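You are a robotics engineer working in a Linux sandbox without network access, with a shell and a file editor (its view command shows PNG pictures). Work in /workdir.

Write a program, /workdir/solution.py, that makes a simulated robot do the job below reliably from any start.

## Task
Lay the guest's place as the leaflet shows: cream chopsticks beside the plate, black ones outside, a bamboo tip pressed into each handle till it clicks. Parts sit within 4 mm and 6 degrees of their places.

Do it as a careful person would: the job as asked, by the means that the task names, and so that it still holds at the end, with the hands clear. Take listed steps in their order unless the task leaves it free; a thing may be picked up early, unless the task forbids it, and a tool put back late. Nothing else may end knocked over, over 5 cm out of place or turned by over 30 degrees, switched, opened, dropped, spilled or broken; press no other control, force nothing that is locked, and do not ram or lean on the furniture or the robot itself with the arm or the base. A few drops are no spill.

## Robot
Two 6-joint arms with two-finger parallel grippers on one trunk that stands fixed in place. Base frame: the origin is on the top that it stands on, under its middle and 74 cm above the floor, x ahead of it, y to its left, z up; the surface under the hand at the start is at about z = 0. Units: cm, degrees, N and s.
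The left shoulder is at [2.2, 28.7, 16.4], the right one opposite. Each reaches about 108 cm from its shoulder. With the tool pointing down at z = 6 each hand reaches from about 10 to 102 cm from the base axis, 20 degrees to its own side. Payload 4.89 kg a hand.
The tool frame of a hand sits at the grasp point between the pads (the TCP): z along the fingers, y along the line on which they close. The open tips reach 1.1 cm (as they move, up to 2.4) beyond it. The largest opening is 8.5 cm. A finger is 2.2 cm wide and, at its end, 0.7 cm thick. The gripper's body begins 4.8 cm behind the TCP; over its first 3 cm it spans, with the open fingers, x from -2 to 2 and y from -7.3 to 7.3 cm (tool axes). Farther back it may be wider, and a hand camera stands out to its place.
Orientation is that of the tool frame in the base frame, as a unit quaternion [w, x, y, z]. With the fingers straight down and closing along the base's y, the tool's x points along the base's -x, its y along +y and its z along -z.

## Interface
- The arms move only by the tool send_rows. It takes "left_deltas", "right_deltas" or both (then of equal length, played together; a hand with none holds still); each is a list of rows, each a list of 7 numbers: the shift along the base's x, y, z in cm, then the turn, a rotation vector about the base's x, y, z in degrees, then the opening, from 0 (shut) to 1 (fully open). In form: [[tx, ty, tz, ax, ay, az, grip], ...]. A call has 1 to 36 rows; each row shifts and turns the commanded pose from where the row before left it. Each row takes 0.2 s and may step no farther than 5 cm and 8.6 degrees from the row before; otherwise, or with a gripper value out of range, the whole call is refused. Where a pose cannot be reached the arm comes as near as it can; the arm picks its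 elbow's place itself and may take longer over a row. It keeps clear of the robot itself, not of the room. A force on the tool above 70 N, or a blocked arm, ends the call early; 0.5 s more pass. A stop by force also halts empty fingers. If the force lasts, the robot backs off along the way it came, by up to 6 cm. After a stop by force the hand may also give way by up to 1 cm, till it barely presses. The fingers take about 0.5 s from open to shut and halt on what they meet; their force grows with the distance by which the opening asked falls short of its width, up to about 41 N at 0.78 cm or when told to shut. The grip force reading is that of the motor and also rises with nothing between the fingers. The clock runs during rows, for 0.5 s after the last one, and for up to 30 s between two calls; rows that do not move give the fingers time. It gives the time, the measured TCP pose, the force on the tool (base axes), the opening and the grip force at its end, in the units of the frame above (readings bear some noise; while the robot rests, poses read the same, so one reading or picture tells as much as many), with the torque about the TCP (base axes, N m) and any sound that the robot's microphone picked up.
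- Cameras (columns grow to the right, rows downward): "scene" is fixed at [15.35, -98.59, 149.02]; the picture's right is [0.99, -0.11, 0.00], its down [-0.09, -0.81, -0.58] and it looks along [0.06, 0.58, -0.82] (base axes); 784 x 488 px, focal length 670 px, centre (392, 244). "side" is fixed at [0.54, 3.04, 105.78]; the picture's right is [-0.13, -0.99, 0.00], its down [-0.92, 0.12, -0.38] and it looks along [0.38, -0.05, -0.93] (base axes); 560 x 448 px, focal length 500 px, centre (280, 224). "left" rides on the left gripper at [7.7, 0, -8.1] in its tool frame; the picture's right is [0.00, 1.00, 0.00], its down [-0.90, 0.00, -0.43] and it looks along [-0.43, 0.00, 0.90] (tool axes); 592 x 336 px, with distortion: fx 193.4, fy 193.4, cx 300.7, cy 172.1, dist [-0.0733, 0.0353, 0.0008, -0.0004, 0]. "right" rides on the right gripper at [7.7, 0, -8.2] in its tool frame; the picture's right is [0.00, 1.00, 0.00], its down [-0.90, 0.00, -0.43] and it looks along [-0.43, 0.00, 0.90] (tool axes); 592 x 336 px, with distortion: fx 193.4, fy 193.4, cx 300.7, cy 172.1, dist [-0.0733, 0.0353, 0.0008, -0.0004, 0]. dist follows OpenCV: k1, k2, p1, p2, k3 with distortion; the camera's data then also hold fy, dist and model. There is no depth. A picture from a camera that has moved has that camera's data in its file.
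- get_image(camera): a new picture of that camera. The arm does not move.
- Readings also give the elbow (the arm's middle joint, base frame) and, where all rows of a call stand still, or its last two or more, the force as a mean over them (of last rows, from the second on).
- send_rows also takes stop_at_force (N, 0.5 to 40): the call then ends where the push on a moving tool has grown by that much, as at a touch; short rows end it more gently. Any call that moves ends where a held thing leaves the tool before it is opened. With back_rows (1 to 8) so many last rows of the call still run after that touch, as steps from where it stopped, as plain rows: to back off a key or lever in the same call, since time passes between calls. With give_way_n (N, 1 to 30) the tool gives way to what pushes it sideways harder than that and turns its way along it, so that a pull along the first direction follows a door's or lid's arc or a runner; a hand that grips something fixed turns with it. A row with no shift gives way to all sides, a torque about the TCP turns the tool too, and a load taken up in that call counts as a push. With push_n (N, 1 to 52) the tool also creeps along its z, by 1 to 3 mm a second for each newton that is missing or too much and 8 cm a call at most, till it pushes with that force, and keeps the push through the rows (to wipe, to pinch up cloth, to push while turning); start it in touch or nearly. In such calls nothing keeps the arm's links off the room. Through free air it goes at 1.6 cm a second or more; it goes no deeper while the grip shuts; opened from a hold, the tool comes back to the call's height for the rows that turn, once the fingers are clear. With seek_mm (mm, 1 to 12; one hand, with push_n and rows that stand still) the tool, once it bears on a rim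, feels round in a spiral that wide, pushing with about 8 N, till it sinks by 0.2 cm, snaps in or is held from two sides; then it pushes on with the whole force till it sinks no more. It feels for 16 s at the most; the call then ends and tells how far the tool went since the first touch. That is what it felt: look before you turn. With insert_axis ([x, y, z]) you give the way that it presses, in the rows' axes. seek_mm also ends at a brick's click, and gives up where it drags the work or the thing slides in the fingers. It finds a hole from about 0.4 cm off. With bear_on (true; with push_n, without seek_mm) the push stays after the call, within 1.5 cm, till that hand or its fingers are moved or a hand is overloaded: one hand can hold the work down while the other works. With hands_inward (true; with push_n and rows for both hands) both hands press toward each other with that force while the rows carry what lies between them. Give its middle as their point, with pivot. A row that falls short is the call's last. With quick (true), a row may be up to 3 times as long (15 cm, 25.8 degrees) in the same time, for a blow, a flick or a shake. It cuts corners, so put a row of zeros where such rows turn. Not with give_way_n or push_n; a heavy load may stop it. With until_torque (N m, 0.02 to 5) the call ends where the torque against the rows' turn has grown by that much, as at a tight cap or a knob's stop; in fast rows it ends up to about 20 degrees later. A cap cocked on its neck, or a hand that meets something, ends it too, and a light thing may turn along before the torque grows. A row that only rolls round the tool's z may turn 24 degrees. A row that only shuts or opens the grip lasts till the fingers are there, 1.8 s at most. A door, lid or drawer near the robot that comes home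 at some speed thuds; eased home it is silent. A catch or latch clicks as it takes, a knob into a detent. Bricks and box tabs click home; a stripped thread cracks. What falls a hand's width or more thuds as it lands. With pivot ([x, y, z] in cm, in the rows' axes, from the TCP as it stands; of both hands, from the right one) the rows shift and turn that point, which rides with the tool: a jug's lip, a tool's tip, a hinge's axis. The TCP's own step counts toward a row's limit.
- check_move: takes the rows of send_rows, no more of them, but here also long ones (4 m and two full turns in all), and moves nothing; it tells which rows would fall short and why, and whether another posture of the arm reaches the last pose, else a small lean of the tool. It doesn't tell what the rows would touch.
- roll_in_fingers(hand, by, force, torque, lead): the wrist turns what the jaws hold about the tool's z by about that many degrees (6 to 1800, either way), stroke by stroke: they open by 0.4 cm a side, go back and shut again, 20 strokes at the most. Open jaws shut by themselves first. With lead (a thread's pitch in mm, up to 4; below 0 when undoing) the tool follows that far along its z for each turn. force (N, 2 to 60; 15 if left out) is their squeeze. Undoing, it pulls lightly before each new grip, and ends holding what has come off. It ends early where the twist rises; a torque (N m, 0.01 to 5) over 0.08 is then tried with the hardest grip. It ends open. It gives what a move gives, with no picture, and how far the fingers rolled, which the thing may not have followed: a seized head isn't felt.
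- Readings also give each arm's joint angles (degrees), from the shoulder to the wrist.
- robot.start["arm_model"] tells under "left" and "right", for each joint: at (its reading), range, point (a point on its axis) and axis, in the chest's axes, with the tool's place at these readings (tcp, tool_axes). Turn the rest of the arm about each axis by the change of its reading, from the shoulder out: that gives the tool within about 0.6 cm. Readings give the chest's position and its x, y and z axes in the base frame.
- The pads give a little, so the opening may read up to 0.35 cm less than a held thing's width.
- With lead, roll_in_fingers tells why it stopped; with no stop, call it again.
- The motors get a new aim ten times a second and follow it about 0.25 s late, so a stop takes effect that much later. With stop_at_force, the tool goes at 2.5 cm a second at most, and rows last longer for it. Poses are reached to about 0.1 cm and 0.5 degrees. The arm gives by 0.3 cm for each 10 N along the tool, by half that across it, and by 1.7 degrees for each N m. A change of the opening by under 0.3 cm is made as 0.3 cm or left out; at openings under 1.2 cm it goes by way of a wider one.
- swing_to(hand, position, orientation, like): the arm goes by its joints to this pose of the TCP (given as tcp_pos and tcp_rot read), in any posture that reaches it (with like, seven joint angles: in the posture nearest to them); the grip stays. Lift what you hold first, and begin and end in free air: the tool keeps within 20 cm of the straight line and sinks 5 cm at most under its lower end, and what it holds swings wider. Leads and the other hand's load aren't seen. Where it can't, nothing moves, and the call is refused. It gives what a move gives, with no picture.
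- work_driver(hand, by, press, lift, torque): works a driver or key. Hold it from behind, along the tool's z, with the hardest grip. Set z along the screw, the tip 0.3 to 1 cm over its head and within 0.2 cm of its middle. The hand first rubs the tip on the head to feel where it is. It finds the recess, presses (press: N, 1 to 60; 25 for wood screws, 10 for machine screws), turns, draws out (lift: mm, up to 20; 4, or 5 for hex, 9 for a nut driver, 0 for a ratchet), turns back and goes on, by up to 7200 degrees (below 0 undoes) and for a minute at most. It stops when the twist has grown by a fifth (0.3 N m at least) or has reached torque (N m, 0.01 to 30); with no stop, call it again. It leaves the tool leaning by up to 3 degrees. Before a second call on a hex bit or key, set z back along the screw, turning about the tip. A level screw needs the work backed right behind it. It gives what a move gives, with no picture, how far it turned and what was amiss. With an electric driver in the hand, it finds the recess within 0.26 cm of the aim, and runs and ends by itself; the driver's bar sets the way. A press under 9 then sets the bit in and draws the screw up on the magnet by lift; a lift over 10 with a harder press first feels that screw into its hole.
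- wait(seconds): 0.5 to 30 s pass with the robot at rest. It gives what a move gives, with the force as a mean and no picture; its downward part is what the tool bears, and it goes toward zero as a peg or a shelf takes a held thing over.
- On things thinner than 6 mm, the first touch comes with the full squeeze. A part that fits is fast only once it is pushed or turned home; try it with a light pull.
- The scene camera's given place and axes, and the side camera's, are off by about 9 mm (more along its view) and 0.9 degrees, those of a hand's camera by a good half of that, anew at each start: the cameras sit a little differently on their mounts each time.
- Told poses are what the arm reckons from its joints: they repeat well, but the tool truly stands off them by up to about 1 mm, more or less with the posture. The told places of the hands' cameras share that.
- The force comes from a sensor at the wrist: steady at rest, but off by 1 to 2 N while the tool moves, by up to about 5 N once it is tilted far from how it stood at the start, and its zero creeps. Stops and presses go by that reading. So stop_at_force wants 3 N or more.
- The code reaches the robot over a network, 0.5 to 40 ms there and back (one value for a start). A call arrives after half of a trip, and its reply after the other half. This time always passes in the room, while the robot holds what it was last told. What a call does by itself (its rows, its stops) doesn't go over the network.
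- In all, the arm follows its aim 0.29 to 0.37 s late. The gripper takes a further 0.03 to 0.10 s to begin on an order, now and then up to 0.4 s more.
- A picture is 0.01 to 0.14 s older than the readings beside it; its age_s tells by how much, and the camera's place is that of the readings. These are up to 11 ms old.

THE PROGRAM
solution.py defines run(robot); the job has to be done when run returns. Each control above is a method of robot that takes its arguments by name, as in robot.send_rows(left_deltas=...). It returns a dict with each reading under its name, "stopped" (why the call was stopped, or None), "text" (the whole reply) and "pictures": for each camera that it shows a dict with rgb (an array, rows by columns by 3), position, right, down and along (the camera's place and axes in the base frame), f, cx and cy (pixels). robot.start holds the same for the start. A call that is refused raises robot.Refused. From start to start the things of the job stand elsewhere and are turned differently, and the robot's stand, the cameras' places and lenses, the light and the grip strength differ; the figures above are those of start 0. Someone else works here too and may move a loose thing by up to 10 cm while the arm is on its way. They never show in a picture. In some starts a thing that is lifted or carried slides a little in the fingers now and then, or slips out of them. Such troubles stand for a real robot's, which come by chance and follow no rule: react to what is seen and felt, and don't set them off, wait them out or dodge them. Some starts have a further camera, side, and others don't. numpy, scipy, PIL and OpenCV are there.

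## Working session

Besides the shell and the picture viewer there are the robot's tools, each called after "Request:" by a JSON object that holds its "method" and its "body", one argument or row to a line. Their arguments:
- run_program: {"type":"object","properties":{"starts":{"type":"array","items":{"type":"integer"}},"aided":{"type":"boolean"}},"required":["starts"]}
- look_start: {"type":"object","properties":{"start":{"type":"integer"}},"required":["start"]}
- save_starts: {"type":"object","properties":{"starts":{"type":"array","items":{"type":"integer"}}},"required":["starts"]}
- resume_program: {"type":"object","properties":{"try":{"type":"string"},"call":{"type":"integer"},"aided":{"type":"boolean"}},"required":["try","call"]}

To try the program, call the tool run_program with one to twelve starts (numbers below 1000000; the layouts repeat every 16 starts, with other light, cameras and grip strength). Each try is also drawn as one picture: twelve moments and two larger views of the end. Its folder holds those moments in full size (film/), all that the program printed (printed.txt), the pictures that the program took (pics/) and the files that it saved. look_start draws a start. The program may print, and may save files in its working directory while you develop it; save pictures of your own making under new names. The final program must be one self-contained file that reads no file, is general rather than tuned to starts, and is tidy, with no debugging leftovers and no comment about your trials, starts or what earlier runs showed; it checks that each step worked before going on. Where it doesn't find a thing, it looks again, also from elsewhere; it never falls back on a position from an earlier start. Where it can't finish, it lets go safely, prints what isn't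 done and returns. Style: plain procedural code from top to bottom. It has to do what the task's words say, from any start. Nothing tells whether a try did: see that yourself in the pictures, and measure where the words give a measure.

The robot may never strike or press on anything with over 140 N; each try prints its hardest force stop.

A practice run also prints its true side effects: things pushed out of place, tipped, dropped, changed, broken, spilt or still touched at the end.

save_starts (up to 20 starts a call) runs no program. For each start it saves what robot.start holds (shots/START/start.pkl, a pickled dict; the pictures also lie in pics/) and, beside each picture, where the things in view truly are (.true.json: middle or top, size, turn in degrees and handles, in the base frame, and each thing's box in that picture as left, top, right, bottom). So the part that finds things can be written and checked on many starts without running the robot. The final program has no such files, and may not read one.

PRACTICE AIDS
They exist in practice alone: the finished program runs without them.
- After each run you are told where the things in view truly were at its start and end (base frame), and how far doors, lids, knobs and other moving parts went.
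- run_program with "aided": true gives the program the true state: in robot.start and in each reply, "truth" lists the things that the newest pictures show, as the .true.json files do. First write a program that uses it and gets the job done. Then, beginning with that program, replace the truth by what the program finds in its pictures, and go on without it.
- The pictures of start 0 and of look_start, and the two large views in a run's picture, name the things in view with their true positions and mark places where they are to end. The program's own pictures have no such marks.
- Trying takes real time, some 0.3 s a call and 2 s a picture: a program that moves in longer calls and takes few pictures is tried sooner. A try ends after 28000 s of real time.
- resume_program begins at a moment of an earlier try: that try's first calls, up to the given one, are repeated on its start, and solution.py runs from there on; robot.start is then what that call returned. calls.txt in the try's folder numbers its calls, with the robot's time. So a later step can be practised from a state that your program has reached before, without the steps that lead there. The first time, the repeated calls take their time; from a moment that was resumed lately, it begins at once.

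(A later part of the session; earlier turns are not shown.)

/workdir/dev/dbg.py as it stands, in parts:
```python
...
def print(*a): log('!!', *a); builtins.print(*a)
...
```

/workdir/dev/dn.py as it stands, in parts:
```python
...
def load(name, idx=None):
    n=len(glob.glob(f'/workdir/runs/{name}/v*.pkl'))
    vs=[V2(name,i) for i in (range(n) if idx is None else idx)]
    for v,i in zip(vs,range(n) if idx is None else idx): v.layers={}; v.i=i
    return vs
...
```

Request:
{"method": "run_program", "body": {
  "starts": [28012,40012,41020,42012,43020,44013,45021,46005],
  "aided": true
}}

```text
start 28012: the program ran to its end; ended at 216 s after 168 calls; force stops 0; side effects: none; picture: runs/047_start28012/film.png
truly, at the start (base frame, cm): lacquer place board middle [32.2, 3.3, 0.7], turned -90.0 degrees; chopstick rest middle [19.8, 43.7, 1.4], turned -91.0 degrees; bone plate middle [36.8, 40.2, 1.7], turned -91.0 degrees; handleless cup middle [24.4, 32.6, 3.1], turned -91.0 degrees; cream chopstick handle middle [24.5, -22.0, 2.2], turned -88.0 degrees; cream chopstick handle middle [24.7, -27.0, 2.2], turned -88.0 degrees; black chopstick handle middle [24.9, -32.0, 2.2], turned -88.0 degrees; black chopstick handle middle [25.0, -37.0, 2.2], turned -88.0 degrees; bamboo tip middle [39.6, -21.6, 2.0], turned -88.0 degrees; bamboo tip middle [39.8, -26.6, 2.0], turned -88.0 degrees; bamboo tip middle [39.9, -31.5, 2.0], turned -88.0 degrees; bamboo tip middle [40.1, -36.6, 2.0], turned -88.0 degrees; place setting leaflet middle [59.0, -2.0, 13.3], turned -87.0 degrees; china tray middle [30.8, 40.3, 0.7], turned -91.0 degrees; chopstick tray middle [30.7, -29.4, 1.1], turned -88.0 degrees
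truly, at the end (base frame, cm): lacquer place board middle [32.2, 3.3, 0.7], turned -90.0 degrees; chopstick rest middle [37.6, -4.9, 1.9], turned -90.0 degrees; bone plate middle [36.8, 40.2, 1.7], turned -91.0 degrees; handleless cup middle [24.4, 32.6, 3.1], turned -91.0 degrees; cream chopstick handle middle [24.5, -22.0, 2.2], turned -88.0 degrees; cream chopstick handle middle [24.7, -27.0, 2.2], turned -88.0 degrees; black chopstick handle middle [24.9, -32.0, 2.2], turned -88.0 degrees; black chopstick handle middle [25.0, -37.0, 2.2], turned -88.0 degrees; bamboo tip middle [39.6, -21.6, 2.0], turned -88.0 degrees; bamboo tip middle [39.8, -26.6, 2.0], turned -88.0 degrees; bamboo tip middle [39.9, -31.5, 2.0], turned -88.0 degrees; bamboo tip middle [40.1, -36.6, 2.0], turned -88.0 degrees; place setting leaflet middle [59.0, -2.0, 13.3], turned -87.0 degrees; chopstick tray middle [30.7, -29.4, 1.1], turned -88.0 degrees; china tray middle [30.8, 40.3, 0.7], turned -91.0 degrees
Setback: no hand can take the chopstick rest.
calls {'send_rows': 69, 'check_move': 63, 'get_image': 36} real 449 cpu 38

start 40012: the program ran to its end; ended at 219 s after 168 calls; force stops 0; side effects: none; picture: runs/047_start40012/film.png
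truly, at the start (base frame, cm): lacquer place board middle [32.2, 3.3, 0.7], turned -90.0 degrees; chopstick rest middle [19.8, 43.7, 1.4], turned -91.0 degrees; bone plate middle [36.8, 40.2, 1.7], turned -91.0 degrees; handleless cup middle [24.4, 32.6, 3.1], turned -91.0 degrees; cream chopstick handle middle [24.5, -22.0, 2.2], turned -88.0 degrees; cream chopstick handle middle [24.7, -27.0, 2.2], turned -88.0 degrees; black chopstick handle middle [24.9, -32.0, 2.2], turned -88.0 degrees; black chopstick handle middle [25.0, -37.0, 2.2], turned -88.0 degrees; bamboo tip middle [39.6, -21.6, 2.0], turned -88.0 degrees; bamboo tip middle [39.8, -26.6, 2.0], turned -88.0 degrees; bamboo tip middle [39.9, -31.5, 2.0], turned -88.0 degrees; bamboo tip middle [40.1, -36.6, 2.0], turned -88.0 degrees; place setting leaflet middle [59.0, -2.0, 13.3], turned -87.0 degrees; china tray middle [30.8, 40.3, 0.7], turned -91.0 degrees; chopstick tray middle [30.7, -29.4, 1.1], turned -88.0 degrees
truly, at the end (base frame, cm): lacquer place board middle [32.2, 3.3, 0.7], turned -90.0 degrees; chopstick rest middle [37.7, -4.9, 1.9], turned -90.0 degrees; bone plate middle [36.8, 40.2, 1.7], turned -91.0 degrees; handleless cup middle [24.4, 32.6, 3.1], turned -91.0 degrees; cream chopstick handle middle [24.5, -22.0, 2.2], turned -88.0 degrees; cream chopstick handle middle [24.7, -27.0, 2.2], turned -88.0 degrees; black chopstick handle middle [24.9, -32.0, 2.2], turned -88.0 degrees; black chopstick handle middle [25.0, -37.0, 2.2], turned -88.0 degrees; bamboo tip middle [39.6, -21.6, 2.0], turned -88.0 degrees; bamboo tip middle [39.8, -26.6, 2.0], turned -88.0 degrees; bamboo tip middle [39.9, -31.5, 2.0], turned -88.0 degrees; bamboo tip middle [40.1, -36.6, 2.0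], turned -88.0 degrees; place setting leaflet middle [59.0, -2.0, 13.3], turned -87.0 degrees; chopstick tray middle [30.7, -29.4, 1.1], turned -88.0 degrees; china tray middle [30.8, 40.3, 0.7], turned -91.0 degrees
Setback: no hand can take the chopstick rest.
calls {'send_rows': 69, 'check_move': 63, 'get_image': 36} real 399 cpu 37

start 41020: the program ran to its end; ended at 299 s after 213 calls; force stops 0; side effects: none; picture: runs/047_start41020/film.png
truly, at the start (base frame, cm): lacquer place board middle [32.2, 3.4, 0.7], turned -90.0 degrees; chopstick rest middle [19.8, 43.7, 1.4], turned -91.0 degrees; bone plate middle [36.7, 40.2, 1.7], turned -91.0 degrees; handleless cup middle [24.4, 32.6, 3.1], turned -91.0 degrees; cream chopstick handle middle [24.5, -22.0, 2.2], turned -88.0 degrees; cream chopstick handle middle [24.7, -27.0, 2.2], turned -88.0 degrees; black chopstick handle middle [24.9, -32.0, 2.2], turned -88.0 degrees; black chopstick handle middle [25.0, -37.0, 2.2], turned -88.0 degrees; bamboo tip middle [39.6, -21.6, 2.0], turned -88.0 degrees; bamboo tip middle [39.8, -26.6, 2.0], turned -88.0 degrees; bamboo tip middle [40.0, -31.5, 2.0], turned -88.0 degrees; bamboo tip middle [40.1, -36.6, 2.0], turned -88.0 degrees; place setting leaflet middle [59.0, -2.0, 13.3], turned -87.0 degrees
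truly, at the end (base frame, cm): lacquer place board middle [32.3, 3.2, 0.7], turned -91.0 degrees; chopstick rest middle [37.7, -5.1, 1.9], turned -90.0 degrees; bone plate middle [36.7, 40.2, 1.7], turned -91.0 degrees; handleless cup middle [24.4, 32.6, 3.1], turned -91.0 degrees; cream chopstick handle middle [24.5, -22.0, 2.2], turned -88.0 degrees; cream chopstick handle middle [24.7, -27.0, 2.2], turned -88.0 degrees; black chopstick handle middle [24.9, -32.0, 2.2], turned -88.0 degrees; black chopstick handle middle [25.0, -37.0, 2.2], turned -88.0 degrees; bamboo tip middle [39.6, -21.6, 2.0], turned -88.0 degrees; bamboo tip middle [39.8, -26.6, 2.0], turned -88.0 degrees; bamboo tip middle [40.0, -31.5, 2.0], turned -88.0 degrees; bamboo tip middle [40.1, -36.6, 2.0], turned -88.0 degrees; place setting leaflet middle [59.0, -2.0, 13.3], turned -87.0 degrees; chopstick tray middle [30.7, -29.3, 1.1], turned -88.0 degrees; china tray middle [30.7, 40.3, 0.7], turned -91.0 degrees
Setback: no hand can take the chopstick rest.
Setback: the right hand did not arrive (stopped in row 6 (right hand): the held thing left the tool; the commanded pose is now the measured one).
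calls {'send_rows': 93, 'check_move': 72, 'get_image': 48} real 544 cpu 45

start 42012: the program ran to its end; ended at 146 s after 91 calls; force stops 0; side effects: none; picture: runs/047_start42012/film.png
truly, at the start (base frame, cm): lacquer place board middle [32.2, 3.4, 0.7], turned -90.0 degrees; chopstick rest middle [19.8, 43.7, 1.4], turned -91.0 degrees; bone plate middle [36.7, 40.2, 1.7], turned -91.0 degrees; handleless cup middle [24.4, 32.6, 3.1], turned -91.0 degrees; cream chopstick handle middle [24.5, -22.0, 2.2], turned -88.0 degrees; cream chopstick handle middle [24.7, -27.0, 2.2], turned -88.0 degrees; black chopstick handle middle [24.9, -32.0, 2.2], turned -88.0 degrees; black chopstick handle middle [25.0, -37.0, 2.2], turned -88.0 degrees; bamboo tip middle [39.6, -21.6, 2.0], turned -88.0 degrees; bamboo tip middle [39.8, -26.6, 2.0], turned -88.0 degrees; bamboo tip middle [40.0, -31.5, 2.0], turned -88.0 degrees; bamboo tip middle [40.1, -36.6, 2.0], turned -88.0 degrees; place setting leaflet middle [59.0, -2.0, 13.3], turned -87.0 degrees; chopstick tray middle [30.7, -29.3, 1.1], turned -88.0 degrees
truly, at the end (base frame, cm): lacquer place board middle [32.2, 3.4, 0.7], turned -90.0 degrees; chopstick rest middle [37.7, -4.9, 1.9], turned -90.0 degrees; bone plate middle [36.7, 40.2, 1.7], turned -91.0 degrees; handleless cup middle [24.4, 32.6, 3.1], turned -91.0 degrees; cream chopstick handle middle [24.5, -22.0, 2.2], turned -88.0 degrees; cream chopstick handle middle [24.7, -27.0, 2.2], turned -88.0 degrees; black chopstick handle middle [24.9, -32.0, 2.2], turned -88.0 degrees; black chopstick handle middle [25.0, -37.0, 2.2], turned -88.0 degrees; bamboo tip middle [39.6, -21.6, 2.0], turned -88.0 degrees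; bamboo tip middle [39.8, -26.6, 2.0], turned -88.0 degrees; bamboo tip middle [40.0, -31.5, 2.0], turned -88.0 degrees; bamboo tip middle [40.1, -36.6, 2.0], turned -88.0 degrees; place setting leaflet middle [59.0, -2.0, 13.3], turned -87.0 degrees; chopstick tray middle [30.7, -29.3, 1.1], turned -88.0 degrees; hot pot leaflet middle [62.9, -12.0, 89.3], turned -90.0 degrees; china tray middle [30.7, 40.3, 0.7], turned -91.0 degrees
calls {'send_rows': 39, 'check_move': 29, 'get_image': 23} real 281 cpu 35

start 43020: the program ran to its end; ended at 144 s after 99 calls; force stops 0; side effects: none; picture: runs/047_start43020/film.png
truly, at the start (base frame, cm): lacquer place board middle [32.2, 3.3, 0.7], turned -90.0 degrees; chopstick rest middle [19.8, 43.7, 1.4], turned -91.0 degrees; bone plate middle [36.8, 40.2, 1.7], turned -91.0 degrees; handleless cup middle [24.4, 32.6, 3.1], turned -91.0 degrees; cream chopstick handle middle [24.5, -22.0, 2.2], turned -88.0 degrees; cream chopstick handle middle [24.7, -27.0, 2.2], turned -88.0 degrees; black chopstick handle middle [24.9, -32.0, 2.2], turned -88.0 degrees; black chopstick handle middle [25.0, -37.0, 2.2], turned -88.0 degrees; bamboo tip middle [39.6, -21.6, 2.0], turned -88.0 degrees; bamboo tip middle [39.8, -26.6, 2.0], turned -88.0 degrees; bamboo tip middle [39.9, -31.5, 2.0], turned -88.0 degrees; bamboo tip middle [40.1, -36.6, 2.0], turned -88.0 degrees; place setting leaflet middle [59.0, -2.0, 13.3], turned -87.0 degrees; chopstick tray middle [30.7, -29.4, 1.1], turned -88.0 degrees; china tray middle [30.8, 40.3, 0.7], turned -91.0 degrees
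truly, at the end (base frame, cm): lacquer place board middle [32.2, 3.3, 0.7], turned -90.0 degrees; chopstick rest middle [37.7, -4.9, 1.9], turned -91.0 degrees; bone plate middle [36.8, 40.2, 1.7], turned -91.0 degrees; handleless cup middle [24.4, 32.6, 3.1], turned -91.0 degrees; cream chopstick handle middle [24.5, -22.0, 2.2], turned -88.0 degrees; cream chopstick handle middle [24.7, -27.0, 2.2], turned -88.0 degrees; black chopstick handle middle [24.9, -32.0, 2.2], turned -88.0 degrees; black chopstick handle middle [25.0, -37.0, 2.2], turned -88.0 degrees; bamboo tip middle [39.6, -21.6, 2.0], turned -88.0 degrees; bamboo tip middle [39.8, -26.6, 2.0], turned -88.0 degrees; bamboo tip middle [39.9, -31.5, 2.0], turned -88.0 degrees; bamboo tip middle [40.1, -36.6, 2.0], turned -88.0 degrees; place setting leaflet middle [59.0, -2.0, 13.3], turned -87.0 degrees; chopstick tray middle [30.7, -29.4, 1.1], turned -88.0 degrees; hot pot leaflet middle [62.9, -12.0, 89.3], turned -90.0 degrees; china tray middle [30.8, 40.3, 0.7], turned -91.0 degrees
calls {'send_rows': 39, 'check_move': 37, 'get_image': 23} real 309 cpu 34

start 44013: the program ran to its end; ended at 145 s after 90 calls; force stops 0; side effects: none; picture: runs/047_start44013/film.png
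truly, at the start (base frame, cm): lacquer place board middle [32.6, 3.5, 0.7], turned -90.0 degrees; chopstick rest middle [19.5, 38.9, 1.4], turned -89.0 degrees; bone plate middle [36.6, 36.1, 1.7], turned -89.0 degrees; handleless cup middle [24.5, 28.0, 3.1], turned -89.0 degrees; cream chopstick handle middle [27.2, -21.0, 2.2], turned -90.0 degrees; cream chopstick handle middle [27.2, -26.0, 2.2], turned -90.0 degrees; black chopstick handle middle [27.2, -31.0, 2.2], turned -90.0 degrees; black chopstick handle middle [27.2, -36.0, 2.2], turned -90.0 degrees; bamboo tip middle [42.3, -21.0, 2.0], turned -90.0 degrees; bamboo tip middle [42.3, -26.0, 2.0], turned -90.0 degrees; bamboo tip middle [42.3, -30.9, 2.0], turned -90.0 degrees; bamboo tip middle [42.3, -36.0, 2.0], turned -90.0 degrees; place setting leaflet middle [59.5, 4.3, 13.3], turned -90.0 degrees; chopstick tray middle [33.1, -28.5, 1.1], turned -90.0 degrees; china tray middle [30.6, 36.0, 0.7], turned -89.0 degrees
truly, at the end (base frame, cm): lacquer place board middle [32.6, 3.5, 0.7], turned -90.0 degrees; chopstick rest middle [38.1, -4.7, 1.9], turned -90.0 degrees; bone plate middle [36.6, 36.1, 1.7], turned -89.0 degrees; handleless cup middle [24.5, 28.0, 3.1], turned -89.0 degrees; cream chopstick handle middle [27.2, -21.0, 2.2], turned -90.0 degrees; cream chopstick handle middle [27.2, -26.0, 2.2], turned -90.0 degrees; black chopstick handle middle [27.2, -31.0, 2.2], turned -90.0 degrees; black chopstick handle middle [27.2, -36.0, 2.2], turned -90.0 degrees; bamboo tip middle [42.3, -21.0, 2.0], turned -90.0 degrees; bamboo tip middle [42.3, -26.0, 2.0], turned -90.0 degrees; bamboo tip middle [42.3, -30.9, 2.0], turned -90.0 degrees; bamboo tip middle [42.3, -36.0, 2.0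], turned -90.0 degrees; place setting leaflet middle [59.5, 4.3, 13.3], turned -90.0 degrees; chopstick tray middle [33.1, -28.5, 1.1], turned -90.0 degrees; china tray middle [30.6, 36.0, 0.7], turned -89.0 degrees; hot pot leaflet middle [62.9, -12.0, 89.3], turned -90.0 degrees
calls {'send_rows': 39, 'check_move': 28, 'get_image': 23} real 321 cpu 34

start 45021: the program ran to its end; ended at 164 s after 91 calls; force stops 0; side effects: none; picture: runs/047_start45021/film.png
truly, at the start (base frame, cm): lacquer place board middle [32.6, 3.5, 0.7], turned -90.0 degrees; chopstick rest middle [19.5, 38.9, 1.4], turned -89.0 degrees; bone plate middle [36.6, 36.1, 1.7], turned -89.0 degrees; handleless cup middle [24.5, 28.0, 3.1], turned -89.0 degrees; cream chopstick handle middle [27.2, -21.0, 2.2], turned -90.0 degrees; cream chopstick handle middle [27.2, -26.0, 2.2], turned -90.0 degrees; black chopstick handle middle [27.2, -31.0, 2.2], turned -90.0 degrees; black chopstick handle middle [27.2, -36.0, 2.2], turned -90.0 degrees; bamboo tip middle [42.3, -21.0, 2.0], turned -90.0 degrees; bamboo tip middle [42.3, -26.0, 2.0], turned -90.0 degrees; bamboo tip middle [42.3, -30.9, 2.0], turned -90.0 degrees; bamboo tip middle [42.3, -36.0, 2.0], turned -90.0 degrees; place setting leaflet middle [59.5, 4.3, 13.3], turned -90.0 degrees; chopstick tray middle [33.1, -28.5, 1.1], turned -90.0 degrees; china tray middle [30.6, 36.0, 0.7], turned -89.0 degrees
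truly, at the end (base frame, cm): lacquer place board middle [32.8, 3.4, 0.7], turned -90.0 degrees; chopstick rest middle [38.4, -4.9, 1.9], turned -90.0 degrees; bone plate middle [36.6, 36.1, 1.7], turned -89.0 degrees; handleless cup middle [24.5, 28.0, 3.1], turned -89.0 degrees; cream chopstick handle middle [27.2, -21.0, 2.2], turned -90.0 degrees; cream chopstick handle middle [27.2, -26.0, 2.2], turned -90.0 degrees; black chopstick handle middle [27.2, -31.0, 2.2], turned -90.0 degrees; black chopstick handle middle [27.2, -36.0, 2.2], turned -90.0 degrees; bamboo tip middle [42.3, -21.0, 2.0], turned -90.0 degrees; bamboo tip middle [42.3, -26.0, 2.0], turned -90.0 degrees; bamboo tip middle [42.3, -30.9, 2.0], turned -90.0 degrees; bamboo tip middle [42.3, -36.0, 2.0], turned -90.0 degrees; place setting leaflet middle [59.5, 4.3, 13.3], turned -90.0 degrees; chopstick tray middle [33.1, -28.5, 1.1], turned -90.0 degrees; china tray middle [30.6, 36.0, 0.7], turned -89.0 degrees; hot pot leaflet middle [62.9, -12.0, 89.3], turned -90.0 degrees
calls {'send_rows': 40, 'check_move': 28, 'get_image': 23} real 360 cpu 35

start 46005: the program ran to its end; ended at 286 s after 188 calls; force stops 0; side effects: none; picture: runs/047_start46005/film.png
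truly, at the start (base frame, cm): lacquer place board middle [33.0, 2.5, 0.7], turned -91.0 degrees; chopstick rest middle [20.5, 37.2, 1.4], turned -87.0 degrees; bone plate middle [37.6, 34.9, 1.7], turned -87.0 degrees; handleless cup middle [25.9, 26.5, 3.1], turned -87.0 degrees; cream chopstick handle middle [27.2, -21.0, 2.2], turned -90.0 degrees; cream chopstick handle middle [27.2, -26.0, 2.2], turned -90.0 degrees; black chopstick handle middle [27.2, -31.0, 2.2], turned -90.0 degrees; black chopstick handle middle [27.2, -36.0, 2.2], turned -90.0 degrees; bamboo tip middle [42.3, -21.0, 2.0], turned -90.0 degrees; bamboo tip middle [42.3, -26.0, 2.0], turned -90.0 degrees; bamboo tip middle [42.3, -30.9, 2.0], turned -90.0 degrees; bamboo tip middle [42.3, -36.0, 2.0], turned -90.0 degrees; place setting leaflet middle [61.0, 1.5, 13.3], turned -90.0 degrees; chopstick tray middle [33.1, -28.5, 1.1], turned -90.0 degrees; china tray middle [31.6, 34.6, 0.7], turned -87.0 degrees
truly, at the end (base frame, cm): lacquer place board middle [33.0, 2.5, 0.7], turned -91.0 degrees; chopstick rest middle [38.4, -5.8, 1.9], turned -91.0 degrees; bone plate middle [37.6, 34.9, 1.7], turned -87.0 degrees; handleless cup middle [25.9, 26.5, 3.1], turned -87.0 degrees; cream chopstick handle middle [27.2, -21.0, 2.2], turned -90.0 degrees; cream chopstick handle middle [27.2, -26.0, 2.2], turned -90.0 degrees; black chopstick handle middle [27.2, -31.0, 2.2], turned -90.0 degrees; black chopstick handle middle [27.2, -36.0, 2.2], turned -90.0 degrees; bamboo tip middle [42.3, -21.0, 2.0], turned -90.0 degrees; bamboo tip middle [42.3, -26.0, 2.0], turned -90.0 degrees; bamboo tip middle [42.3, -30.9, 2.0], turned -90.0 degrees; bamboo tip middle [42.3, -36.0, 2.0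], turned -90.0 degrees; place setting leaflet middle [61.0, 1.5, 13.3], turned -90.0 degrees; chopstick tray middle [33.1, -28.5, 1.1], turned -90.0 degrees; china tray middle [31.6, 34.6, 0.7], turned -87.0 degrees
Setback: the chopstick rest does not settle in its place.
calls {'send_rows': 91, 'check_move': 56, 'get_image': 41} real 525 cpu 39
```

```bash
cd /workdir/runs; f(){ grep -v "^  \[v\|stock\|   board\|get_image keys" $1/log.txt | cut -c1-260; }; echo 28012; f 047_start28012; grep "stock chopstick\|stock cup" 047_start*/log.txt | cut -c1-150 | head -30
```

```text
28012
     miss left [] [-0.06  0.02 -0.02 -0.   -0.23  0.  ]
     miss right [] [-0.07 -0.03 -0.01 -0.   -0.23  0.  ]
     miss left ['travel', 'park'] [ 0.03 -0.02  0.06  0.    0.    0.  ]
== survey t 8.9
     miss left ['travel', 'find_board'] [ 0.05 -0.13 -0.03  0.14  0.02  0.35]
     miss left ['travel', 'calibrate'] [ 0.1   0.04 -0.02  0.08  0.32 -0.16]
     miss left ['travel', 'calibrate'] [ 0.09 -0.01  0.02 -0.    0.11 -0.23]
     miss left ['travel', 'find_board'] [ 0.01  0.05  0.02  0.   -0.43  0.  ]
     miss left ['travel', 'sweep'] [-0.07 -0.04 -0.02 -0.09  0.03 -0.09]
     miss left ['travel', 'sweep'] [0.06 0.15 0.01 0.08 0.11 0.01]
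     miss left ['travel', 'park'] [-0.03  0.08  0.05  0.    0.    0.11]
     miss right ['travel', 'calibrate'] [ 0.   -0.06  0.07 -0.16  0.24 -0.08]
     miss right ['travel', 'calibrate'] [0.01 0.03 0.07 0.11 0.11 0.  ]
     miss right ['travel', 'calibrate'] [ 0.   -0.07  0.01 -0.32 -0.16 -0.16]
     miss right ['travel', 'sweep'] [-0.01 -0.07  0.   -0.09 -0.22 -0.17]
== lay chopstick rest [19.75 43.74  1.4  89.    0.  ] t 72.7
     miss left ['travel', 'park'] [-0.06  0.    0.01 -0.11  0.    0.23]
   unreach ['plan_carry', 'carry'] [('right', array([ 38., -10.,  13., -90.,  25.,  -0.]))] right hand would fall short: row 2, 3 (row 2: the arm would meet the other arm; short by 7.7 cm and 0.0 degree
   unreach ['plan_carry', 'carry'] [('right', array([ 37., -13.,  13., -90.,  25.,  -0.]))] right hand would fall short: row 2 (row 2: the arm would meet the robot's body; short by 0.3 cm and 0.0 degree
   unreach ['plan_carry', 'carry'] [('right', array([38.,  0., 13., 90., 25., -0.]))] right hand would fall short: row 2, 3 (row 2: the arm would meet the other arm; short by 7.7 cm and 0.0 degree
   unreach ['plan_carry', 'carry'] [('right', array([38.,  4., 13., 90., 25., -0.]))] right hand would fall short: row 2 (row 2: the arm would meet the robot's body; short by 0.3 cm and 0.0 degree
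   unreach ['plan_carry', 'carry'] [('right', array([ 38.,  -7.,  14., -90.,   8.,   0.]))] right hand would fall short: row 2, 3 (row 2: the arm would meet the other arm; short by 9.5 cm and 0.0 degree
   unreach ['plan_carry', 'carry'] [('right', array([38., -3., 14., 90.,  8.,  0.]))] right hand would fall short: row 2, 3, 4 (row 2: the arm would meet the other arm; short by 9.5 cm and 0.0 deg
!! Setback: no hand can take the chopstick rest.
== survey t 113.8
     miss left ['travel', 'find_board'] [ 0.01 -0.08  0.05 -0.23  0.14 -0.02]
     miss left ['travel', 'sweep'] [ 0.08  0.05  0.07  0.41 -0.14  0.11]
     miss left ['travel', 'sweep'] [ 0.04 -0.08 -0.01 -0.32  0.11  0.14]
     miss left ['travel', 'sweep'] [-0.04  0.06 -0.01  0.22  0.11 -0.31]
     miss left ['travel', 'sweep'] [-0.03 -0.12  0.03 -0.24 -0.22 -0.02]
     miss left ['travel', 'park'] [-0.02 -0.09  0.02 -0.23 -0.12 -0.23]
     miss right ['travel', 'sweep'] [-0.1   0.06  0.02  0.09 -0.13  0.09]
     miss right ['travel', 'sweep'] [-0.01  0.07 -0.04  0.08 -0.05  0.01]
== make_room chopstick rest [19.83 43.72  1.4  89.05  0.  ] t 149.6
     miss left ['travel', 'park'] [-0.03 -0.06  0.02 -0.23  0.    0.11]
   unreach ['plan_carry', 'carry'] [('right', array([ 37.,   5.,  13., -90.,  25.,   0.]))] right hand would fall short: row 2, 3 (row 2: the arm would meet the other arm; short by 7.2 cm and 0.0 degree
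   plan ('right', array([ -4.28,   0.  ,   2.32, 180.  ,  25.  ,   0.  ]), 180)
     miss right ['travel', 'take'] [-0.02  0.03  0.11  0.14 -0.09 -0.26]
     sight rest moved [-0.01  0.02  0.   -0.04  0.  ] err [-0.    0.01  0.    0.01  0.  ] clar [1.39]
     miss right ['take', 'carry'] [ 0.05  0.08  0.06 -0.32 -0.02 -0.29]
     feel right ['take'] asked 4.01 went 3.70 aside [0.01 0.05 0.02] False [-0.4  0.5 -0.7]
   unreach ['travel', 'carry'] [('right', array([ 37.,   6.,   7., -90.,  25.,  -0.]))] right hand would fall short: row 1 (row 1: the arm would meet the other arm; short by 2.5 cm and 0.0 degrees; 
   unreach ['travel', 'carry'] [('right', array([ 37.,   6.,   7., -90.,  25.,  -0.]))] right hand would fall short: row 1 (row 1: the arm would meet the other arm; short by 5.4 cm and 0.0 degrees; 
   unreach ['travel', 'carry'] [('right', array([ 37.,   6.,   7., -90.,  25.,  -0.]))] right hand would fall short: row 1 (row 1: the arm would meet the other arm; short by 9.4 cm and 0.0 degrees; 
   unreach ['travel', 'carry'] [('right', array([ 37.,   6.,   7., -90.,  25.,  -0.]))] right hand would fall short: row 1 (row 1: the arm would meet the other arm; short by 14.5 cm and 0.0 degrees;
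   unreach ['travel', 'carry'] [('right', array([ 37.,   6.,   7., -90.,  25.,  -0.]))] right hand would fall short: row 1 (row 1: the arm would meet the other arm; short by 22.5 cm and 0.0 degrees;
   unreach ['travel', 'carry'] [('right', array([ 37.,   6.,   7., -90.,  25.,  -0.]))] right hand would fall short: row 1 (row 1: the arm would meet the other arm; short by 32.5 cm and 0.0 degrees;
   unreach ['travel', 'carry'] [('right', array([ 37.,   6.,   7., -90.,  25.,  -0.]))] right hand would fall short: row 1 (row 1: the arm would meet the other arm; short by 5.4 cm and 0.0 degrees; 
   unreach ['travel', 'carry'] [('right', array([ 37.,   6.,   7., -90.,  25.,  -0.]))] right hand would fall short: row 1 (row 1: the arm would meet the other arm; short by 5.4 cm and 0.0 degrees; 
     sight rest moved [ 0.01 -0.04 -0.    0.28  0.  ] err [-0.04  0.05 -0.02  0.25 -0.08] clar [1.6]
     miss right ['set_down', 'carry'] [ 0.04 -0.06  0.    0.29 -0.08  0.  ]
  >> 181.8 right set_down carry put_aside : stopped in row 23 (right hand): touch [-0.4  0.2  0. ] 2.15
     feel right ['set_down'] asked 2.70 went 1.99 aside [ 0.04  0.03 -0.  ] True [-0.4  0.2  0. ]
     miss right ['release', 'set_down'] [-0.01 -0.   -0.07  0.    0.    0.  ]
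== lay chopstick rest [37.3  10.36  1.9  90.33  0.  ] t 184.8
   unreach ['plan_carry', 'carry'] [('right', array([38.,  0., 13., 90., 25.,  0.]))] right hand would fall short: row 4, 5 (row 4: the arm would meet the other arm; short by 0.6 cm and 9.0 degree
   plan ('right', array([ -1.08,   0.  ,   2.32, 180.  ,  25.  ,   0.  ]), 180)
     sight rest moved [-0.    0.02  0.   -0.22  0.  ] err [-0.06 -0.01  0.    0.11  0.  ] clar [1.5]
     feel right ['take'] asked 4.00 went 3.92 aside [0.02 0.   0.  ] False [-0.4  0.2 -0.6]
     sight rest moved [ 0.02 -0.02 -0.    0.02  0.  ] err [-0.07  0.06  0.05 -0.41 -0.16] clar [1.32]
  >> 205.5 right set_down carry lay : stopped in row 23 (right hand): touch [0.1 0.8 0.3] 2.18
     feel right ['set_down'] asked 2.71 went 1.98 aside [-0.03  0.01 -0.  ] True [0.1 0.8 0.3]
     miss right ['travel', 'inspect'] [-0.02  0.09  0.03 -0.27 -0.05  0.06]
     sight rest moved [-0.08  0.09  0.   -0.15  0.  ] err [ 0.04 -0.13  0.   -0.47  0.  ] clar [1.39]
     inspect chopstick rest True [-0.02 -0.04] board err [-0.1  -0.02] true [-0.04 -0.01]
!! calls {'send_rows': 69, 'check_move': 63, 'get_image': 36} real 449 cpu 38
047_start28012/log.txt:   stock chopstick rest [19.75 43.74  1.4  89.    0.  ] False [-0.04 -0.05  0.    0.    0.  ]
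047_start28012/log.txt:   stock cup [24.37 32.67  3.1  -0.18  0.  ] False [-0.03  0.07  0.    0.  ]
047_start28012/log.txt:   stock chopstick rest [19.83 43.72  1.4  89.05  0.  ] False [-0.02  0.03  0.    0.05  0.  ]
047_start28012/log.txt:   stock cup [24.41 32.7   3.1  -0.18  0.  ] False [0.01 0.1  0.   0.  ]
047_start40012/log.txt:   stock chopstick rest [19.72 43.69  1.4  89.05  0.  ] False [ 0.01 -0.08  0.    0.05  0.  ]
047_start40012/log.txt:   stock cup [24.37 32.62  3.1  -4.41  0.  ] False [-0.03  0.02  0.    0.  ]
047_start40012/log.txt:   stock chopstick rest [19.71 43.69  1.4  88.83  0.  ] False [ 0.01 -0.09  0.   -0.17  0.  ]
047_start40012/log.txt:   stock cup [24.34 32.62  3.1  -4.41  0.  ] False [-0.06  0.02  0.    0.  ]
047_start41020/log.txt:   stock chopstick rest [19.71 43.66  1.4  89.04  0.  ] False [ 0.04 -0.09  0.    0.04  0.  ]
047_start41020/log.txt:   stock cup [24.34 32.61  3.1  -3.87  0.  ] False [-0.06  0.01  0.    0.  ]
047_start41020/log.txt:   stock chopstick rest [19.7  43.64  1.4  89.09  0.  ] False [ 0.06 -0.1   0.    0.09  0.  ]
047_start41020/log.txt:   stock cup [24.37 32.61  3.1  -3.87  0.  ] False [-0.03  0.01  0.    0.  ]
047_start41020/log.txt:   stock chopstick rest [ 37.87   6.13   1.94 106.41   0.  ] False [-0.04 -0.02 -0.16  0.41 -2.  ]
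047_start41020/log.txt:   stock cup [24.4  32.61  3.1  -3.87  0.  ] False [-0.    0.01  0.    0.  ]
047_start42012/log.txt:   stock chopstick rest [19.82 43.71  1.4  89.07  0.  ] False [-0.01  0.02  0.    0.07  0.  ]
047_start42012/log.txt:   stock cup [24.48 32.67  3.1   1.88  0.  ] False [0.08 0.07 0.   0.  ]
047_start43020/log.txt:   stock chopstick rest [19.84 43.71  1.4  88.96  0.  ] False [-0.01  0.04  0.   -0.04  0.  ]
047_start43020/log.txt:   stock cup [24.43 32.66  3.1  -2.71  0.  ] False [0.03 0.06 0.   0.  ]
047_start44013/log.txt:   stock chopstick rest [19.38 38.9   1.4  91.27  0.  ] False [-0.   -0.12  0.    0.27  0.  ]
047_start44013/log.txt:   stock cup [25.08 27.67  4.43  1.54  0.  ] False [ 0.58 -0.33  1.33  0.  ]
047_start45021/log.txt:   stock chopstick rest [19.53 38.91  1.4  91.18  0.  ] False [-0.01  0.03  0.    0.18  0.  ]
047_start45021/log.txt:   stock cup [24.55 28.03  3.1  -5.09  0.  ] False [0.05 0.03 0.   0.  ]
047_start46005/log.txt:   stock chopstick rest [20.52 37.23  1.4  92.91  0.  ] False [-0.03  0.02  0.   -0.09  0.  ]
047_start46005/log.txt:   stock cup [25.83 26.53  3.1   3.36  0.  ] False [-0.07  0.03  0.    0.  ]
047_start46005/log.txt:   stock chopstick rest [20.4  37.35  1.4  92.55  0.  ] False [ 0.05 -0.01  0.   -0.45  0.  ]
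047_start46005/log.txt:   stock cup [25.84 26.51  3.1   3.36  0.  ] False [-0.06  0.01  0.    0.  ]
```

```bash
cd /workdir/runs; f(){ grep -v "^  \[v\|stock\|   board\|get_image keys" $1/log.txt | cut -c1-220; }; echo 42012; f 047_start42012; echo 43020; f 047_start43020 | grep -v feel;  echo 46005; f 047_start46005
```

```text
42012
     miss left [] [-0.02 -0.03 -0.09 -0.   -0.23  0.  ]
     miss left ['travel', 'park'] [-0.07 -0.01  0.02  0.    0.23  0.11]
     miss right ['travel', 'park'] [ 0.01 -0.06  0.01  0.11 -0.11 -0.  ]
== survey t 8.7
     miss left ['travel', 'find_board'] [-0.   -0.09 -0.01  0.02  0.02  0.23]
     miss left ['travel', 'calibrate'] [-0.08 -0.01 -0.02  0.08  0.08 -0.08]
     miss left ['travel', 'sweep'] [-0.01 -0.02  0.06  0.08  0.11  0.01]
     miss left ['travel', 'sweep'] [ 0.1   0.15 -0.04  0.07 -0.05 -0.16]
     miss left ['travel', 'park'] [ 0.03  0.15  0.   -0.   -0.34  0.11]
     miss right ['travel', 'calibrate'] [-0.07 -0.01  0.07 -0.32  0.41  0.08]
     miss right ['travel', 'calibrate'] [ 0.02  0.01  0.07  0.11 -0.23 -0.11]
     miss right ['travel', 'calibrate'] [-0.06 -0.05  0.01  0.23 -0.23 -0.  ]
     miss right ['travel', 'sweep'] [-0.07  0.01 -0.03 -0.01 -0.13 -0.08]
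== lay chopstick rest [19.82 43.71  1.4  89.07  0.  ] t 73.8
     miss left ['travel', 'park'] [-0.03  0.1   0.02 -0.11 -0.11  0.  ]
   unreach ['plan_carry', 'carry'] [('right', array([ 38., -10.,  13., -90.,  25.,   0.]))] right hand would fall short: row 2, 3 (row 2: the arm would meet the other arm; short by 7.2 cm and 0.0 degree
   plan ('right', array([ -4.28,   0.  ,   2.32, 180.  ,  25.  ,   0.  ]), 180)
     miss right ['travel', 'take'] [-0.06 -0.09  0.1   0.09  0.16 -0.02]
     sight rest moved [-0.08 -0.01  0.   -0.07  0.  ] err [0.07 0.02 0.   0.   0.  ] clar [1.38]
     feel right ['take'] asked 4.02 went 3.93 aside [ 0.01 -0.03 -0.01] False [-0.5 -0.5  0.3]
     miss right ['carry', 'lay'] [-0.07  0.06 -0.01  0.02 -0.08  0.09]
     sight rest moved [ 0.04 -0.01 -0.   -0.05  0.  ] err [ 0.03  0.06  0.02 -0.3  -0.18] clar [1.58]
  >> 135.0 right set_down carry lay : stopped in row 23 (right hand): touch [-0.5 -0.4  1.2] 2.21
     feel right ['set_down'] asked 2.71 went 1.98 aside [ 0.02  0.03 -0.  ] True [-0.5 -0.4  1.2]
     miss right ['travel', 'inspect'] [-0.1  -0.06  0.01  0.07 -0.13  0.02]
     sight rest moved [-0.02  0.02  0.   -0.14  0.  ] err [ 0.02 -0.03  0.   -0.45  0.  ] clar [1.41]
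     inspect chopstick rest True [-0.04  0.03] board err [ 0.03 -0.11] true [0.05 0.1 ]
!! calls {'send_rows': 39, 'check_move': 29, 'get_image': 23} real 281 cpu 35
43020
     miss left [] [-0.06  0.02 -0.1   0.   -0.23  0.  ]
     miss right [] [-0.02 -0.02 -0.06 -0.   -0.11  0.  ]
== survey t 8.6
     miss left ['travel', 'calibrate'] [ 0.09  0.04  0.09  0.16  0.   -0.16]
     miss left ['travel', 'calibrate'] [ 0.11  0.01  0.04 -0.34  0.    0.23]
     miss left ['travel', 'calibrate'] [ 0.08 -0.09 -0.03 -0.16 -0.16  0.  ]
     miss left ['travel', 'sweep'] [ 0.06 -0.07  0.04 -0.07  0.11  0.16]
     miss left ['travel', 'sweep'] [ 0.04 -0.06 -0.05 -0.26 -0.05 -0.18]
     miss left ['travel', 'park'] [-0.02 -0.13 -0.02  0.11 -0.    0.11]
     miss right ['travel', 'calibrate'] [-0.06 -0.01  0.09  0.16  0.41 -0.24]
     miss right ['travel', 'calibrate'] [ 0.04  0.01  0.11 -0.11 -0.34  0.11]
     miss right ['travel', 'calibrate'] [-0.01  0.08 -0.01  0.16 -0.16 -0.  ]
== lay chopstick rest [19.84 43.71  1.4  88.96  0.  ] t 73.2
     miss left ['travel', 'park'] [-0.04 -0.08  0.06  0.    0.    0.11]
   unreach ['plan_carry', 'carry'] [('right', array([ 38., -10.,  13., -91.,  25.,   0.]))] right hand would fall short: row 2, 3 (row 2: the arm would meet the other arm; short by 7.2 cm and 0.0 degree
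   plan ('right', array([ -4.28,   0.  ,   2.32, 180.  ,  25.  ,   0.  ]), 180)
     miss right ['travel', 'take'] [-0.13  0.03  0.07 -0.   -0.25  0.19]
     sight rest moved [-0.13 -0.01  0.   -0.08  0.  ] err [ 0.12  0.04  0.   -0.11  0.  ] clar [1.37]
     miss right ['carry', 'lay'] [-0.06  0.   -0.08  0.   -0.16  0.  ]
   unreach ['travel', 'carry'] [('right', array([ 38.,  -9.,   6., -91.,  25.,  -0.]))] right hand would fall short: row 1 (row 1: the arm would meet the other arm; short by 2.3 cm and 0.0 degrees; 
   unreach ['travel', 'carry'] [('right', array([ 38.,  -9.,   6., -91.,  25.,  -0.]))] right hand would fall short: row 1 (row 1: the arm would meet the other arm; short by 5.4 cm and 0.0 degrees; 
   unreach ['travel', 'carry'] [('right', array([ 38.,  -9.,   6., -91.,  25.,  -0.]))] right hand would fall short: row 1 (row 1: the arm would meet the other arm; short by 9.4 cm and 0.0 degrees; 
   unreach ['travel', 'carry'] [('right', array([ 38.,  -9.,   6., -91.,  25.,  -0.]))] right hand would fall short: row 1 (row 1: the arm would meet the other arm; short by 14.4 cm and 0.0 degrees;
   unreach ['travel', 'carry'] [('right', array([ 38.,  -9.,   6., -91.,  25.,  -0.]))] right hand would fall short: row 1 (row 1: the arm would meet the other arm; short by 22.3 cm and 0.0 degrees;
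   unreach ['travel', 'carry'] [('right', array([ 38.,  -9.,   6., -91.,  25.,  -0.]))] right hand would fall short: row 1 (row 1: the arm would meet the other arm; short by 32.3 cm and 0.0 degrees;
   unreach ['travel', 'carry'] [('right', array([ 38.,  -9.,   6., -91.,  25.,  -0.]))] right hand would fall short: row 1 (row 1: the arm would meet the other arm; short by 2.3 cm and 0.0 degrees; 
   unreach ['travel', 'carry'] [('right', array([ 38.,  -9.,   6., -91.,  25.,  -0.]))] right hand would fall short: row 1 (row 1: the arm would meet the other arm; short by 2.3 cm and 0.0 degrees; 
     miss right ['travel', 'carry'] [ 0.06 -0.08  0.04  0.15 -0.06  0.4 ]
     sight rest moved [ 0.04  0.01 -0.    0.12  0.  ] err [ 0.12 -0.06  0.04 -0.49 -0.06] clar [1.52]
  >> 133.6 right set_down carry lay : stopped in row 22 (right hand): touch [ 0.7 -0.7  1.5] 2.16
     miss right ['release', 'set_down'] [ 0.   -0.04 -0.07  0.02  0.08  0.09]
     miss right ['travel', 'inspect'] [-0.13  0.04 -0.18 -0.18  0.03 -0.19]
     sight rest moved [ 0.03  0.03  0.   -0.39  0.  ] err [ 0.07 -0.05  0.    0.14  0.  ] clar [1.5]
     inspect chopstick rest True [-0.02  0.06] board err [ 0.01 -0.03] true [-0.06  0.12]
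!! calls {'send_rows': 39, 'check_move': 37, 'get_image': 23} real 309 cpu 34
46005
     miss right ['travel', 'park'] [ 0.03 -0.01 -0.08  0.11  0.    0.  ]
== survey t 9.8
     miss left ['travel', 'find_board'] [ 0.04 -0.11 -0.04 -0.35  0.15 -0.02]
     miss left ['travel', 'calibrate'] [-0.01  0.09 -0.03 -0.11  0.23 -0.11]
     miss left ['travel', 'calibrate'] [-0.03  0.05  0.   -0.   -0.41  0.08]
     miss left ['travel', 'sweep'] [ 0.04  0.08 -0.06 -0.09 -0.05 -0.17]
     miss left ['travel', 'park'] [-0.03  0.09 -0.03  0.   -0.11  0.  ]
     miss right ['travel', 'calibrate'] [-0.09  0.05 -0.02 -0.08  0.24 -0.08]
     miss right ['travel', 'calibrate'] [-0.04 -0.08  0.03  0.   -0.23 -0.11]
     miss right ['travel', 'calibrate'] [-0.07  0.04 -0.08 -0.    0.11  0.  ]
     miss right ['travel', 'calibrate'] [-0.03 -0.11 -0.02  0.16  0.16  0.16]
     miss right ['travel', 'sweep'] [-0.01 -0.08  0.01 -0.08  0.03  0.08]
     miss right ['travel', 'sweep'] [-0.09  0.   -0.03 -0.08 -0.05 -0.01]
== lay chopstick rest [20.52 37.23  1.4  92.91  0.  ] t 75.2
     miss left ['travel', 'park'] [-0.02  0.07  0.01 -0.11  0.    0.  ]
   plan ('right', array([ -1.08,   0.  ,   2.32, 180.  ,  25.  ,   0.  ]), 180)
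     sight rest moved [-0.05  0.08  0.    0.06  0.  ] err [ 0.01 -0.06  0.   -0.03  0.  ] clar [1.15]
     feel right ['take'] asked 4.00 went 3.94 aside [-0.12  0.04  0.02] False [ 1.  -0.3 -0.1]
     miss right ['travel', 'carry'] [ 0.06  0.    0.    0.24 -0.16  0.44]
     sight rest moved [-0.08  0.12 -0.    0.96  0.  ] err [ 0.16  0.    0.29  0.52 -3.16] clar [1.12]
  >> 133.2 right set_down carry lay : stopped in row 14 (right hand): touch [ 0.7 -0.2  0.2] 2.16
     feel right ['set_down'] asked 2.70 went 1.04 aside [ 0.01 -0.04 -0.  ] True [ 0.7 -0.2  0.2]
     sight rest moved [ 0.01 -0.02  0.   -0.51  0.  ] err [ 0.15 -0.    0.26  0.02 -3.16] clar [1.18]
     miss right ['set_down', 'carry'] [-0.   -0.01  0.   -0.47 -0.16  0.  ]
  >> 139.5 right set_down carry lay : stopped in row 18 (right hand): touch [ 0.5  0.2 -0.2] 2.16
     feel right ['set_down'] asked 3.17 went 1.49 aside [ 0.01  0.07 -0.  ] True [ 0.5  0.2 -0.2]
     miss right ['set_down', 'carry'] [-0.06 -0.07  0.03  0.02 -0.08  0.09]
     sight rest moved [-0.03 -0.   -0.    0.61  0.  ] err [ 0.16 -0.05  0.2   0.63 -3.16] clar [1.15]
     miss right ['set_down', 'carry'] [ 0.01 -0.06 -0.02  0.3   0.42  0.28]
  >> 146.1 right set_down carry lay : stopped in row 19 (right hand): touch [ 0.6 -0.2  0.4] 2.16
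     feel right ['set_down'] asked 3.19 went 1.60 aside [-0.03  0.03 -0.  ] True [ 0.6 -0.2  0.4]
     sight rest moved [ 0.05 -0.01 -0.   -0.75  0.  ] err [ 0.07  0.    0.22 -0.06 -2.74] clar [1.19]
  >> 152.3 right set_down carry lay : stopped in row 18 (right hand): touch [ 0.7 -0.1  0.5] 2.16
     feel right ['set_down'] asked 3.10 went 1.45 aside [ 0.09  0.03 -0.  ] True [ 0.7 -0.1  0.5]
     miss right ['set_down', 'carry'] [-0.07 -0.03 -0.03 -0.11 -0.06 -0.11]
!! Setback: the chopstick rest does not settle in its place.
     miss right ['travel', 'let_go'] [-0.08  0.1   0.01  0.15  0.24  0.11]
  >> 172.2 right let_go : stopped in row 18 (right hand): touch [ 0.1 -0.2  0.3] 2.16
     feel right ['let_go'] asked 3.01 went 1.48 aside [-0.03  0.06 -0.  ] True [ 0.1 -0.2  0.3]
     miss right ['release', 'let_go'] [ 0.06 -0.02 -0.03  0.    0.    0.  ]
   unreach ['travel', 'park'] [('left', array([34., 35., 35., -0.,  0.,  0.]))] left hand would fall short: row 2, 3 (row 2: the arm would meet the other arm; short by 8.7 cm and 0.0 degrees
   unreach ['travel', 'park'] [('left', array([34., 35., 35., -0.,  0.,  0.]))] left hand would fall short: row 3, 4 (row 3: the arm would meet the other arm; short by 8.8 cm and 0.0 degrees
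   unreach ['travel', 'park'] [('left', array([34., 35., 35., -0.,  0.,  0.]))] left hand would fall short: row 2, 3 (row 2: the arm would meet the other arm; short by 8.7 cm and 0.0 degrees
   unreach ['travel', 'park'] [('left', array([34., 35., 35., -0.,  0.,  0.]))] left hand would fall short: row 2, 3, 4, 5 (row 2: the arm would meet the other arm; short by 2.1 cm and 0.0 d
     miss right ['travel', 'park'] [-0.13  0.01  0.03  0.   -0.34 -0.11]
     miss left ['travel', 'park'] [-0.1   0.08 -0.04 -0.11  0.    0.  ]
== survey t 185.5
     miss left ['travel', 'find_board'] [-0.03  0.07 -0.02 -0.12  0.02 -0.01]
     miss left ['travel', 'sweep'] [-0.09  0.12  0.01  0.08  0.19 -0.08]
     miss left ['travel', 'sweep'] [ 0.01  0.12 -0.03  0.09  0.19  0.09]
     miss left ['travel', 'park'] [-0.08  0.01  0.    0.    0.   -0.23]
     miss right ['travel', 'sweep'] [-0.09  0.01  0.11 -0.24 -0.13  0.06]
== make_room chopstick rest [20.4  37.35  1.4  92.55  0.  ] t 220.8
   plan ('right', array([ -1.08,   0.  ,   2.32, 180.  ,  25.  ,   0.  ]), 180)
     miss right ['travel', 'take'] [-0.12  0.04  0.02 -0.   -0.17 -0.1 ]
     sight rest moved [0.01 0.05 0.   0.21 0.  ] err [ 0.04 -0.06  0.   -0.23  0.  ] clar [1.22]
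     miss right ['take', 'carry'] [-0.02  0.06  0.09 -0.13  0.01 -0.08]
     feel right ['take'] asked 4.03 went 3.98 aside [0.11 0.02 0.01] False [ 0.9 -0.2  0.1]
     miss right ['travel', 'carry'] [ 0.01 -0.06 -0.03  0.13  0.16  0.08]
     sight rest moved [-0.03 -0.12  0.   -0.1   0.  ] err [-0.   -0.03  0.17 -0.01 -1.84] clar [1.29]
     miss right ['set_down', 'carry'] [ 0.06 -0.01 -0.01 -0.    0.14  0.02]
  >> 251.3 right set_down carry put_aside : stopped in row 19 (right hand): touch [0.6 0.1 0.3] 2.21
     feel right ['set_down'] asked 2.68 went 1.57 aside [ 0.05  0.03 -0.  ] True [0.6 0.1 0.3]
     miss right ['release', 'set_down'] [-0.03 -0.09  0.01 -0.11 -0.41 -0.11]
== lay chopstick rest [38.12  9.53  1.9  90.01  0.  ] t 254.4
   unreach ['plan_carry', 'carry'] [('right', array([38., -0., 13., 90., 25.,  0.]))] right hand would fall short: row 4 (row 4: the arm would meet the other arm; short by 0.2 cm and 4.0 degrees; 
   plan ('right', array([ -1.08,   0.  ,   2.32, 180.  ,  25.  ,   0.  ]), 180)
     sight rest moved [-0.02 -0.02  0.    0.22  0.  ] err [-0.   -0.05  0.    0.22  0.  ] clar [1.47]
     miss right ['take', 'carry'] [-0.08 -0.02  0.02 -0.33  0.07 -0.11]
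     feel right ['take'] asked 4.01 went 3.93 aside [0. 0. 0.] False [ 1.2  0.1 -0.1]
     miss right ['carry', 'lay'] [-0.02 -0.02 -0.01  0.5  -0.08  0.03]
     sight rest moved [ 0.04 -0.02  0.   -0.11  0.  ] err [ 0.05 -0.02 -0.01 -0.36 -0.32] clar [1.31]
     miss right ['set_down', 'carry'] [ 0.01  0.06 -0.01 -0.2   0.1   0.16]
  >> 275.7 right set_down carry lay : stopped in row 23 (right hand): touch [0.7 0.  0.1] 2.21
     feel right ['set_down'] asked 2.70 went 2.00 aside [-0.04  0.02 -0.  ] True [0.7 0.  0.1]
     miss right ['travel', 'inspect'] [-0.05  0.1  -0.03  0.2   0.11 -0.04]
     sight rest moved [-0.01  0.1   0.   -0.24  0.  ] err [-0.03 -0.13  0.    0.05  0.  ] clar [1.41]
     inspect chopstick rest True [-0.05 -0.06] board err [-0.07 -0.07] true [0.05 0.  ]
!! calls {'send_rows': 91, 'check_move': 56, 'get_image': 41} real 525 cpu 39
```

```bash
cd /workdir/runs; python - <<'E'
import cv2,glob,numpy as np,json
rows=[]
for s in (24008,26010,27019):
    fs=sorted(glob.glob(f'046_start{s}/pics/*.png'),key=lambda f:int(f.split('/')[-1].split('_')[0]))
    fs=[f for f in fs if 'scene' not in f and 'side' not in f]
    P=[json.load(open(f[:-4]+'.json'))['position'] for f in fs]
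    ov=[i for i,p in enumerate(P) if abs(p[2]-46)<0.5]
    print(s,ov,len(fs))
    k=ov[2]
    for i in (k-2,k-1,k): print('  ',fs[i].split('/')[-1],np.round(P[i],1))
    ims=[cv2.imread(fs[i]) for i in (ov[1],k-1,k)]
    rows.append(np.hstack([cv2.resize(im,(444,252),interpolation=cv2.INTER_AREA) for im in ims]))
cv2.imwrite('/workdir/view/v46b.png',np.vstack(rows))
E
```

```text
24008 [2, 7, 67, 86] 94
   445_left.png [42.6 12.  24.6]
   450_left.png [46.3 21.4 11.3]
   457_left.png [30.  -0.1 46. ]
26010 [2, 7, 76, 95] 103
   491_left.png [45.9  5.4 24.7]
   496_left.png [31.6 14.9 11.2]
   503_left.png [30.   0.1 46. ]
27019 [2, 7, 79, 99] 107
   517_left.png [47.5 14.7 11.6]
   520_left.png [48.6 15.1 11.6]
   531_left.png [29.9 -0.  46. ]
```

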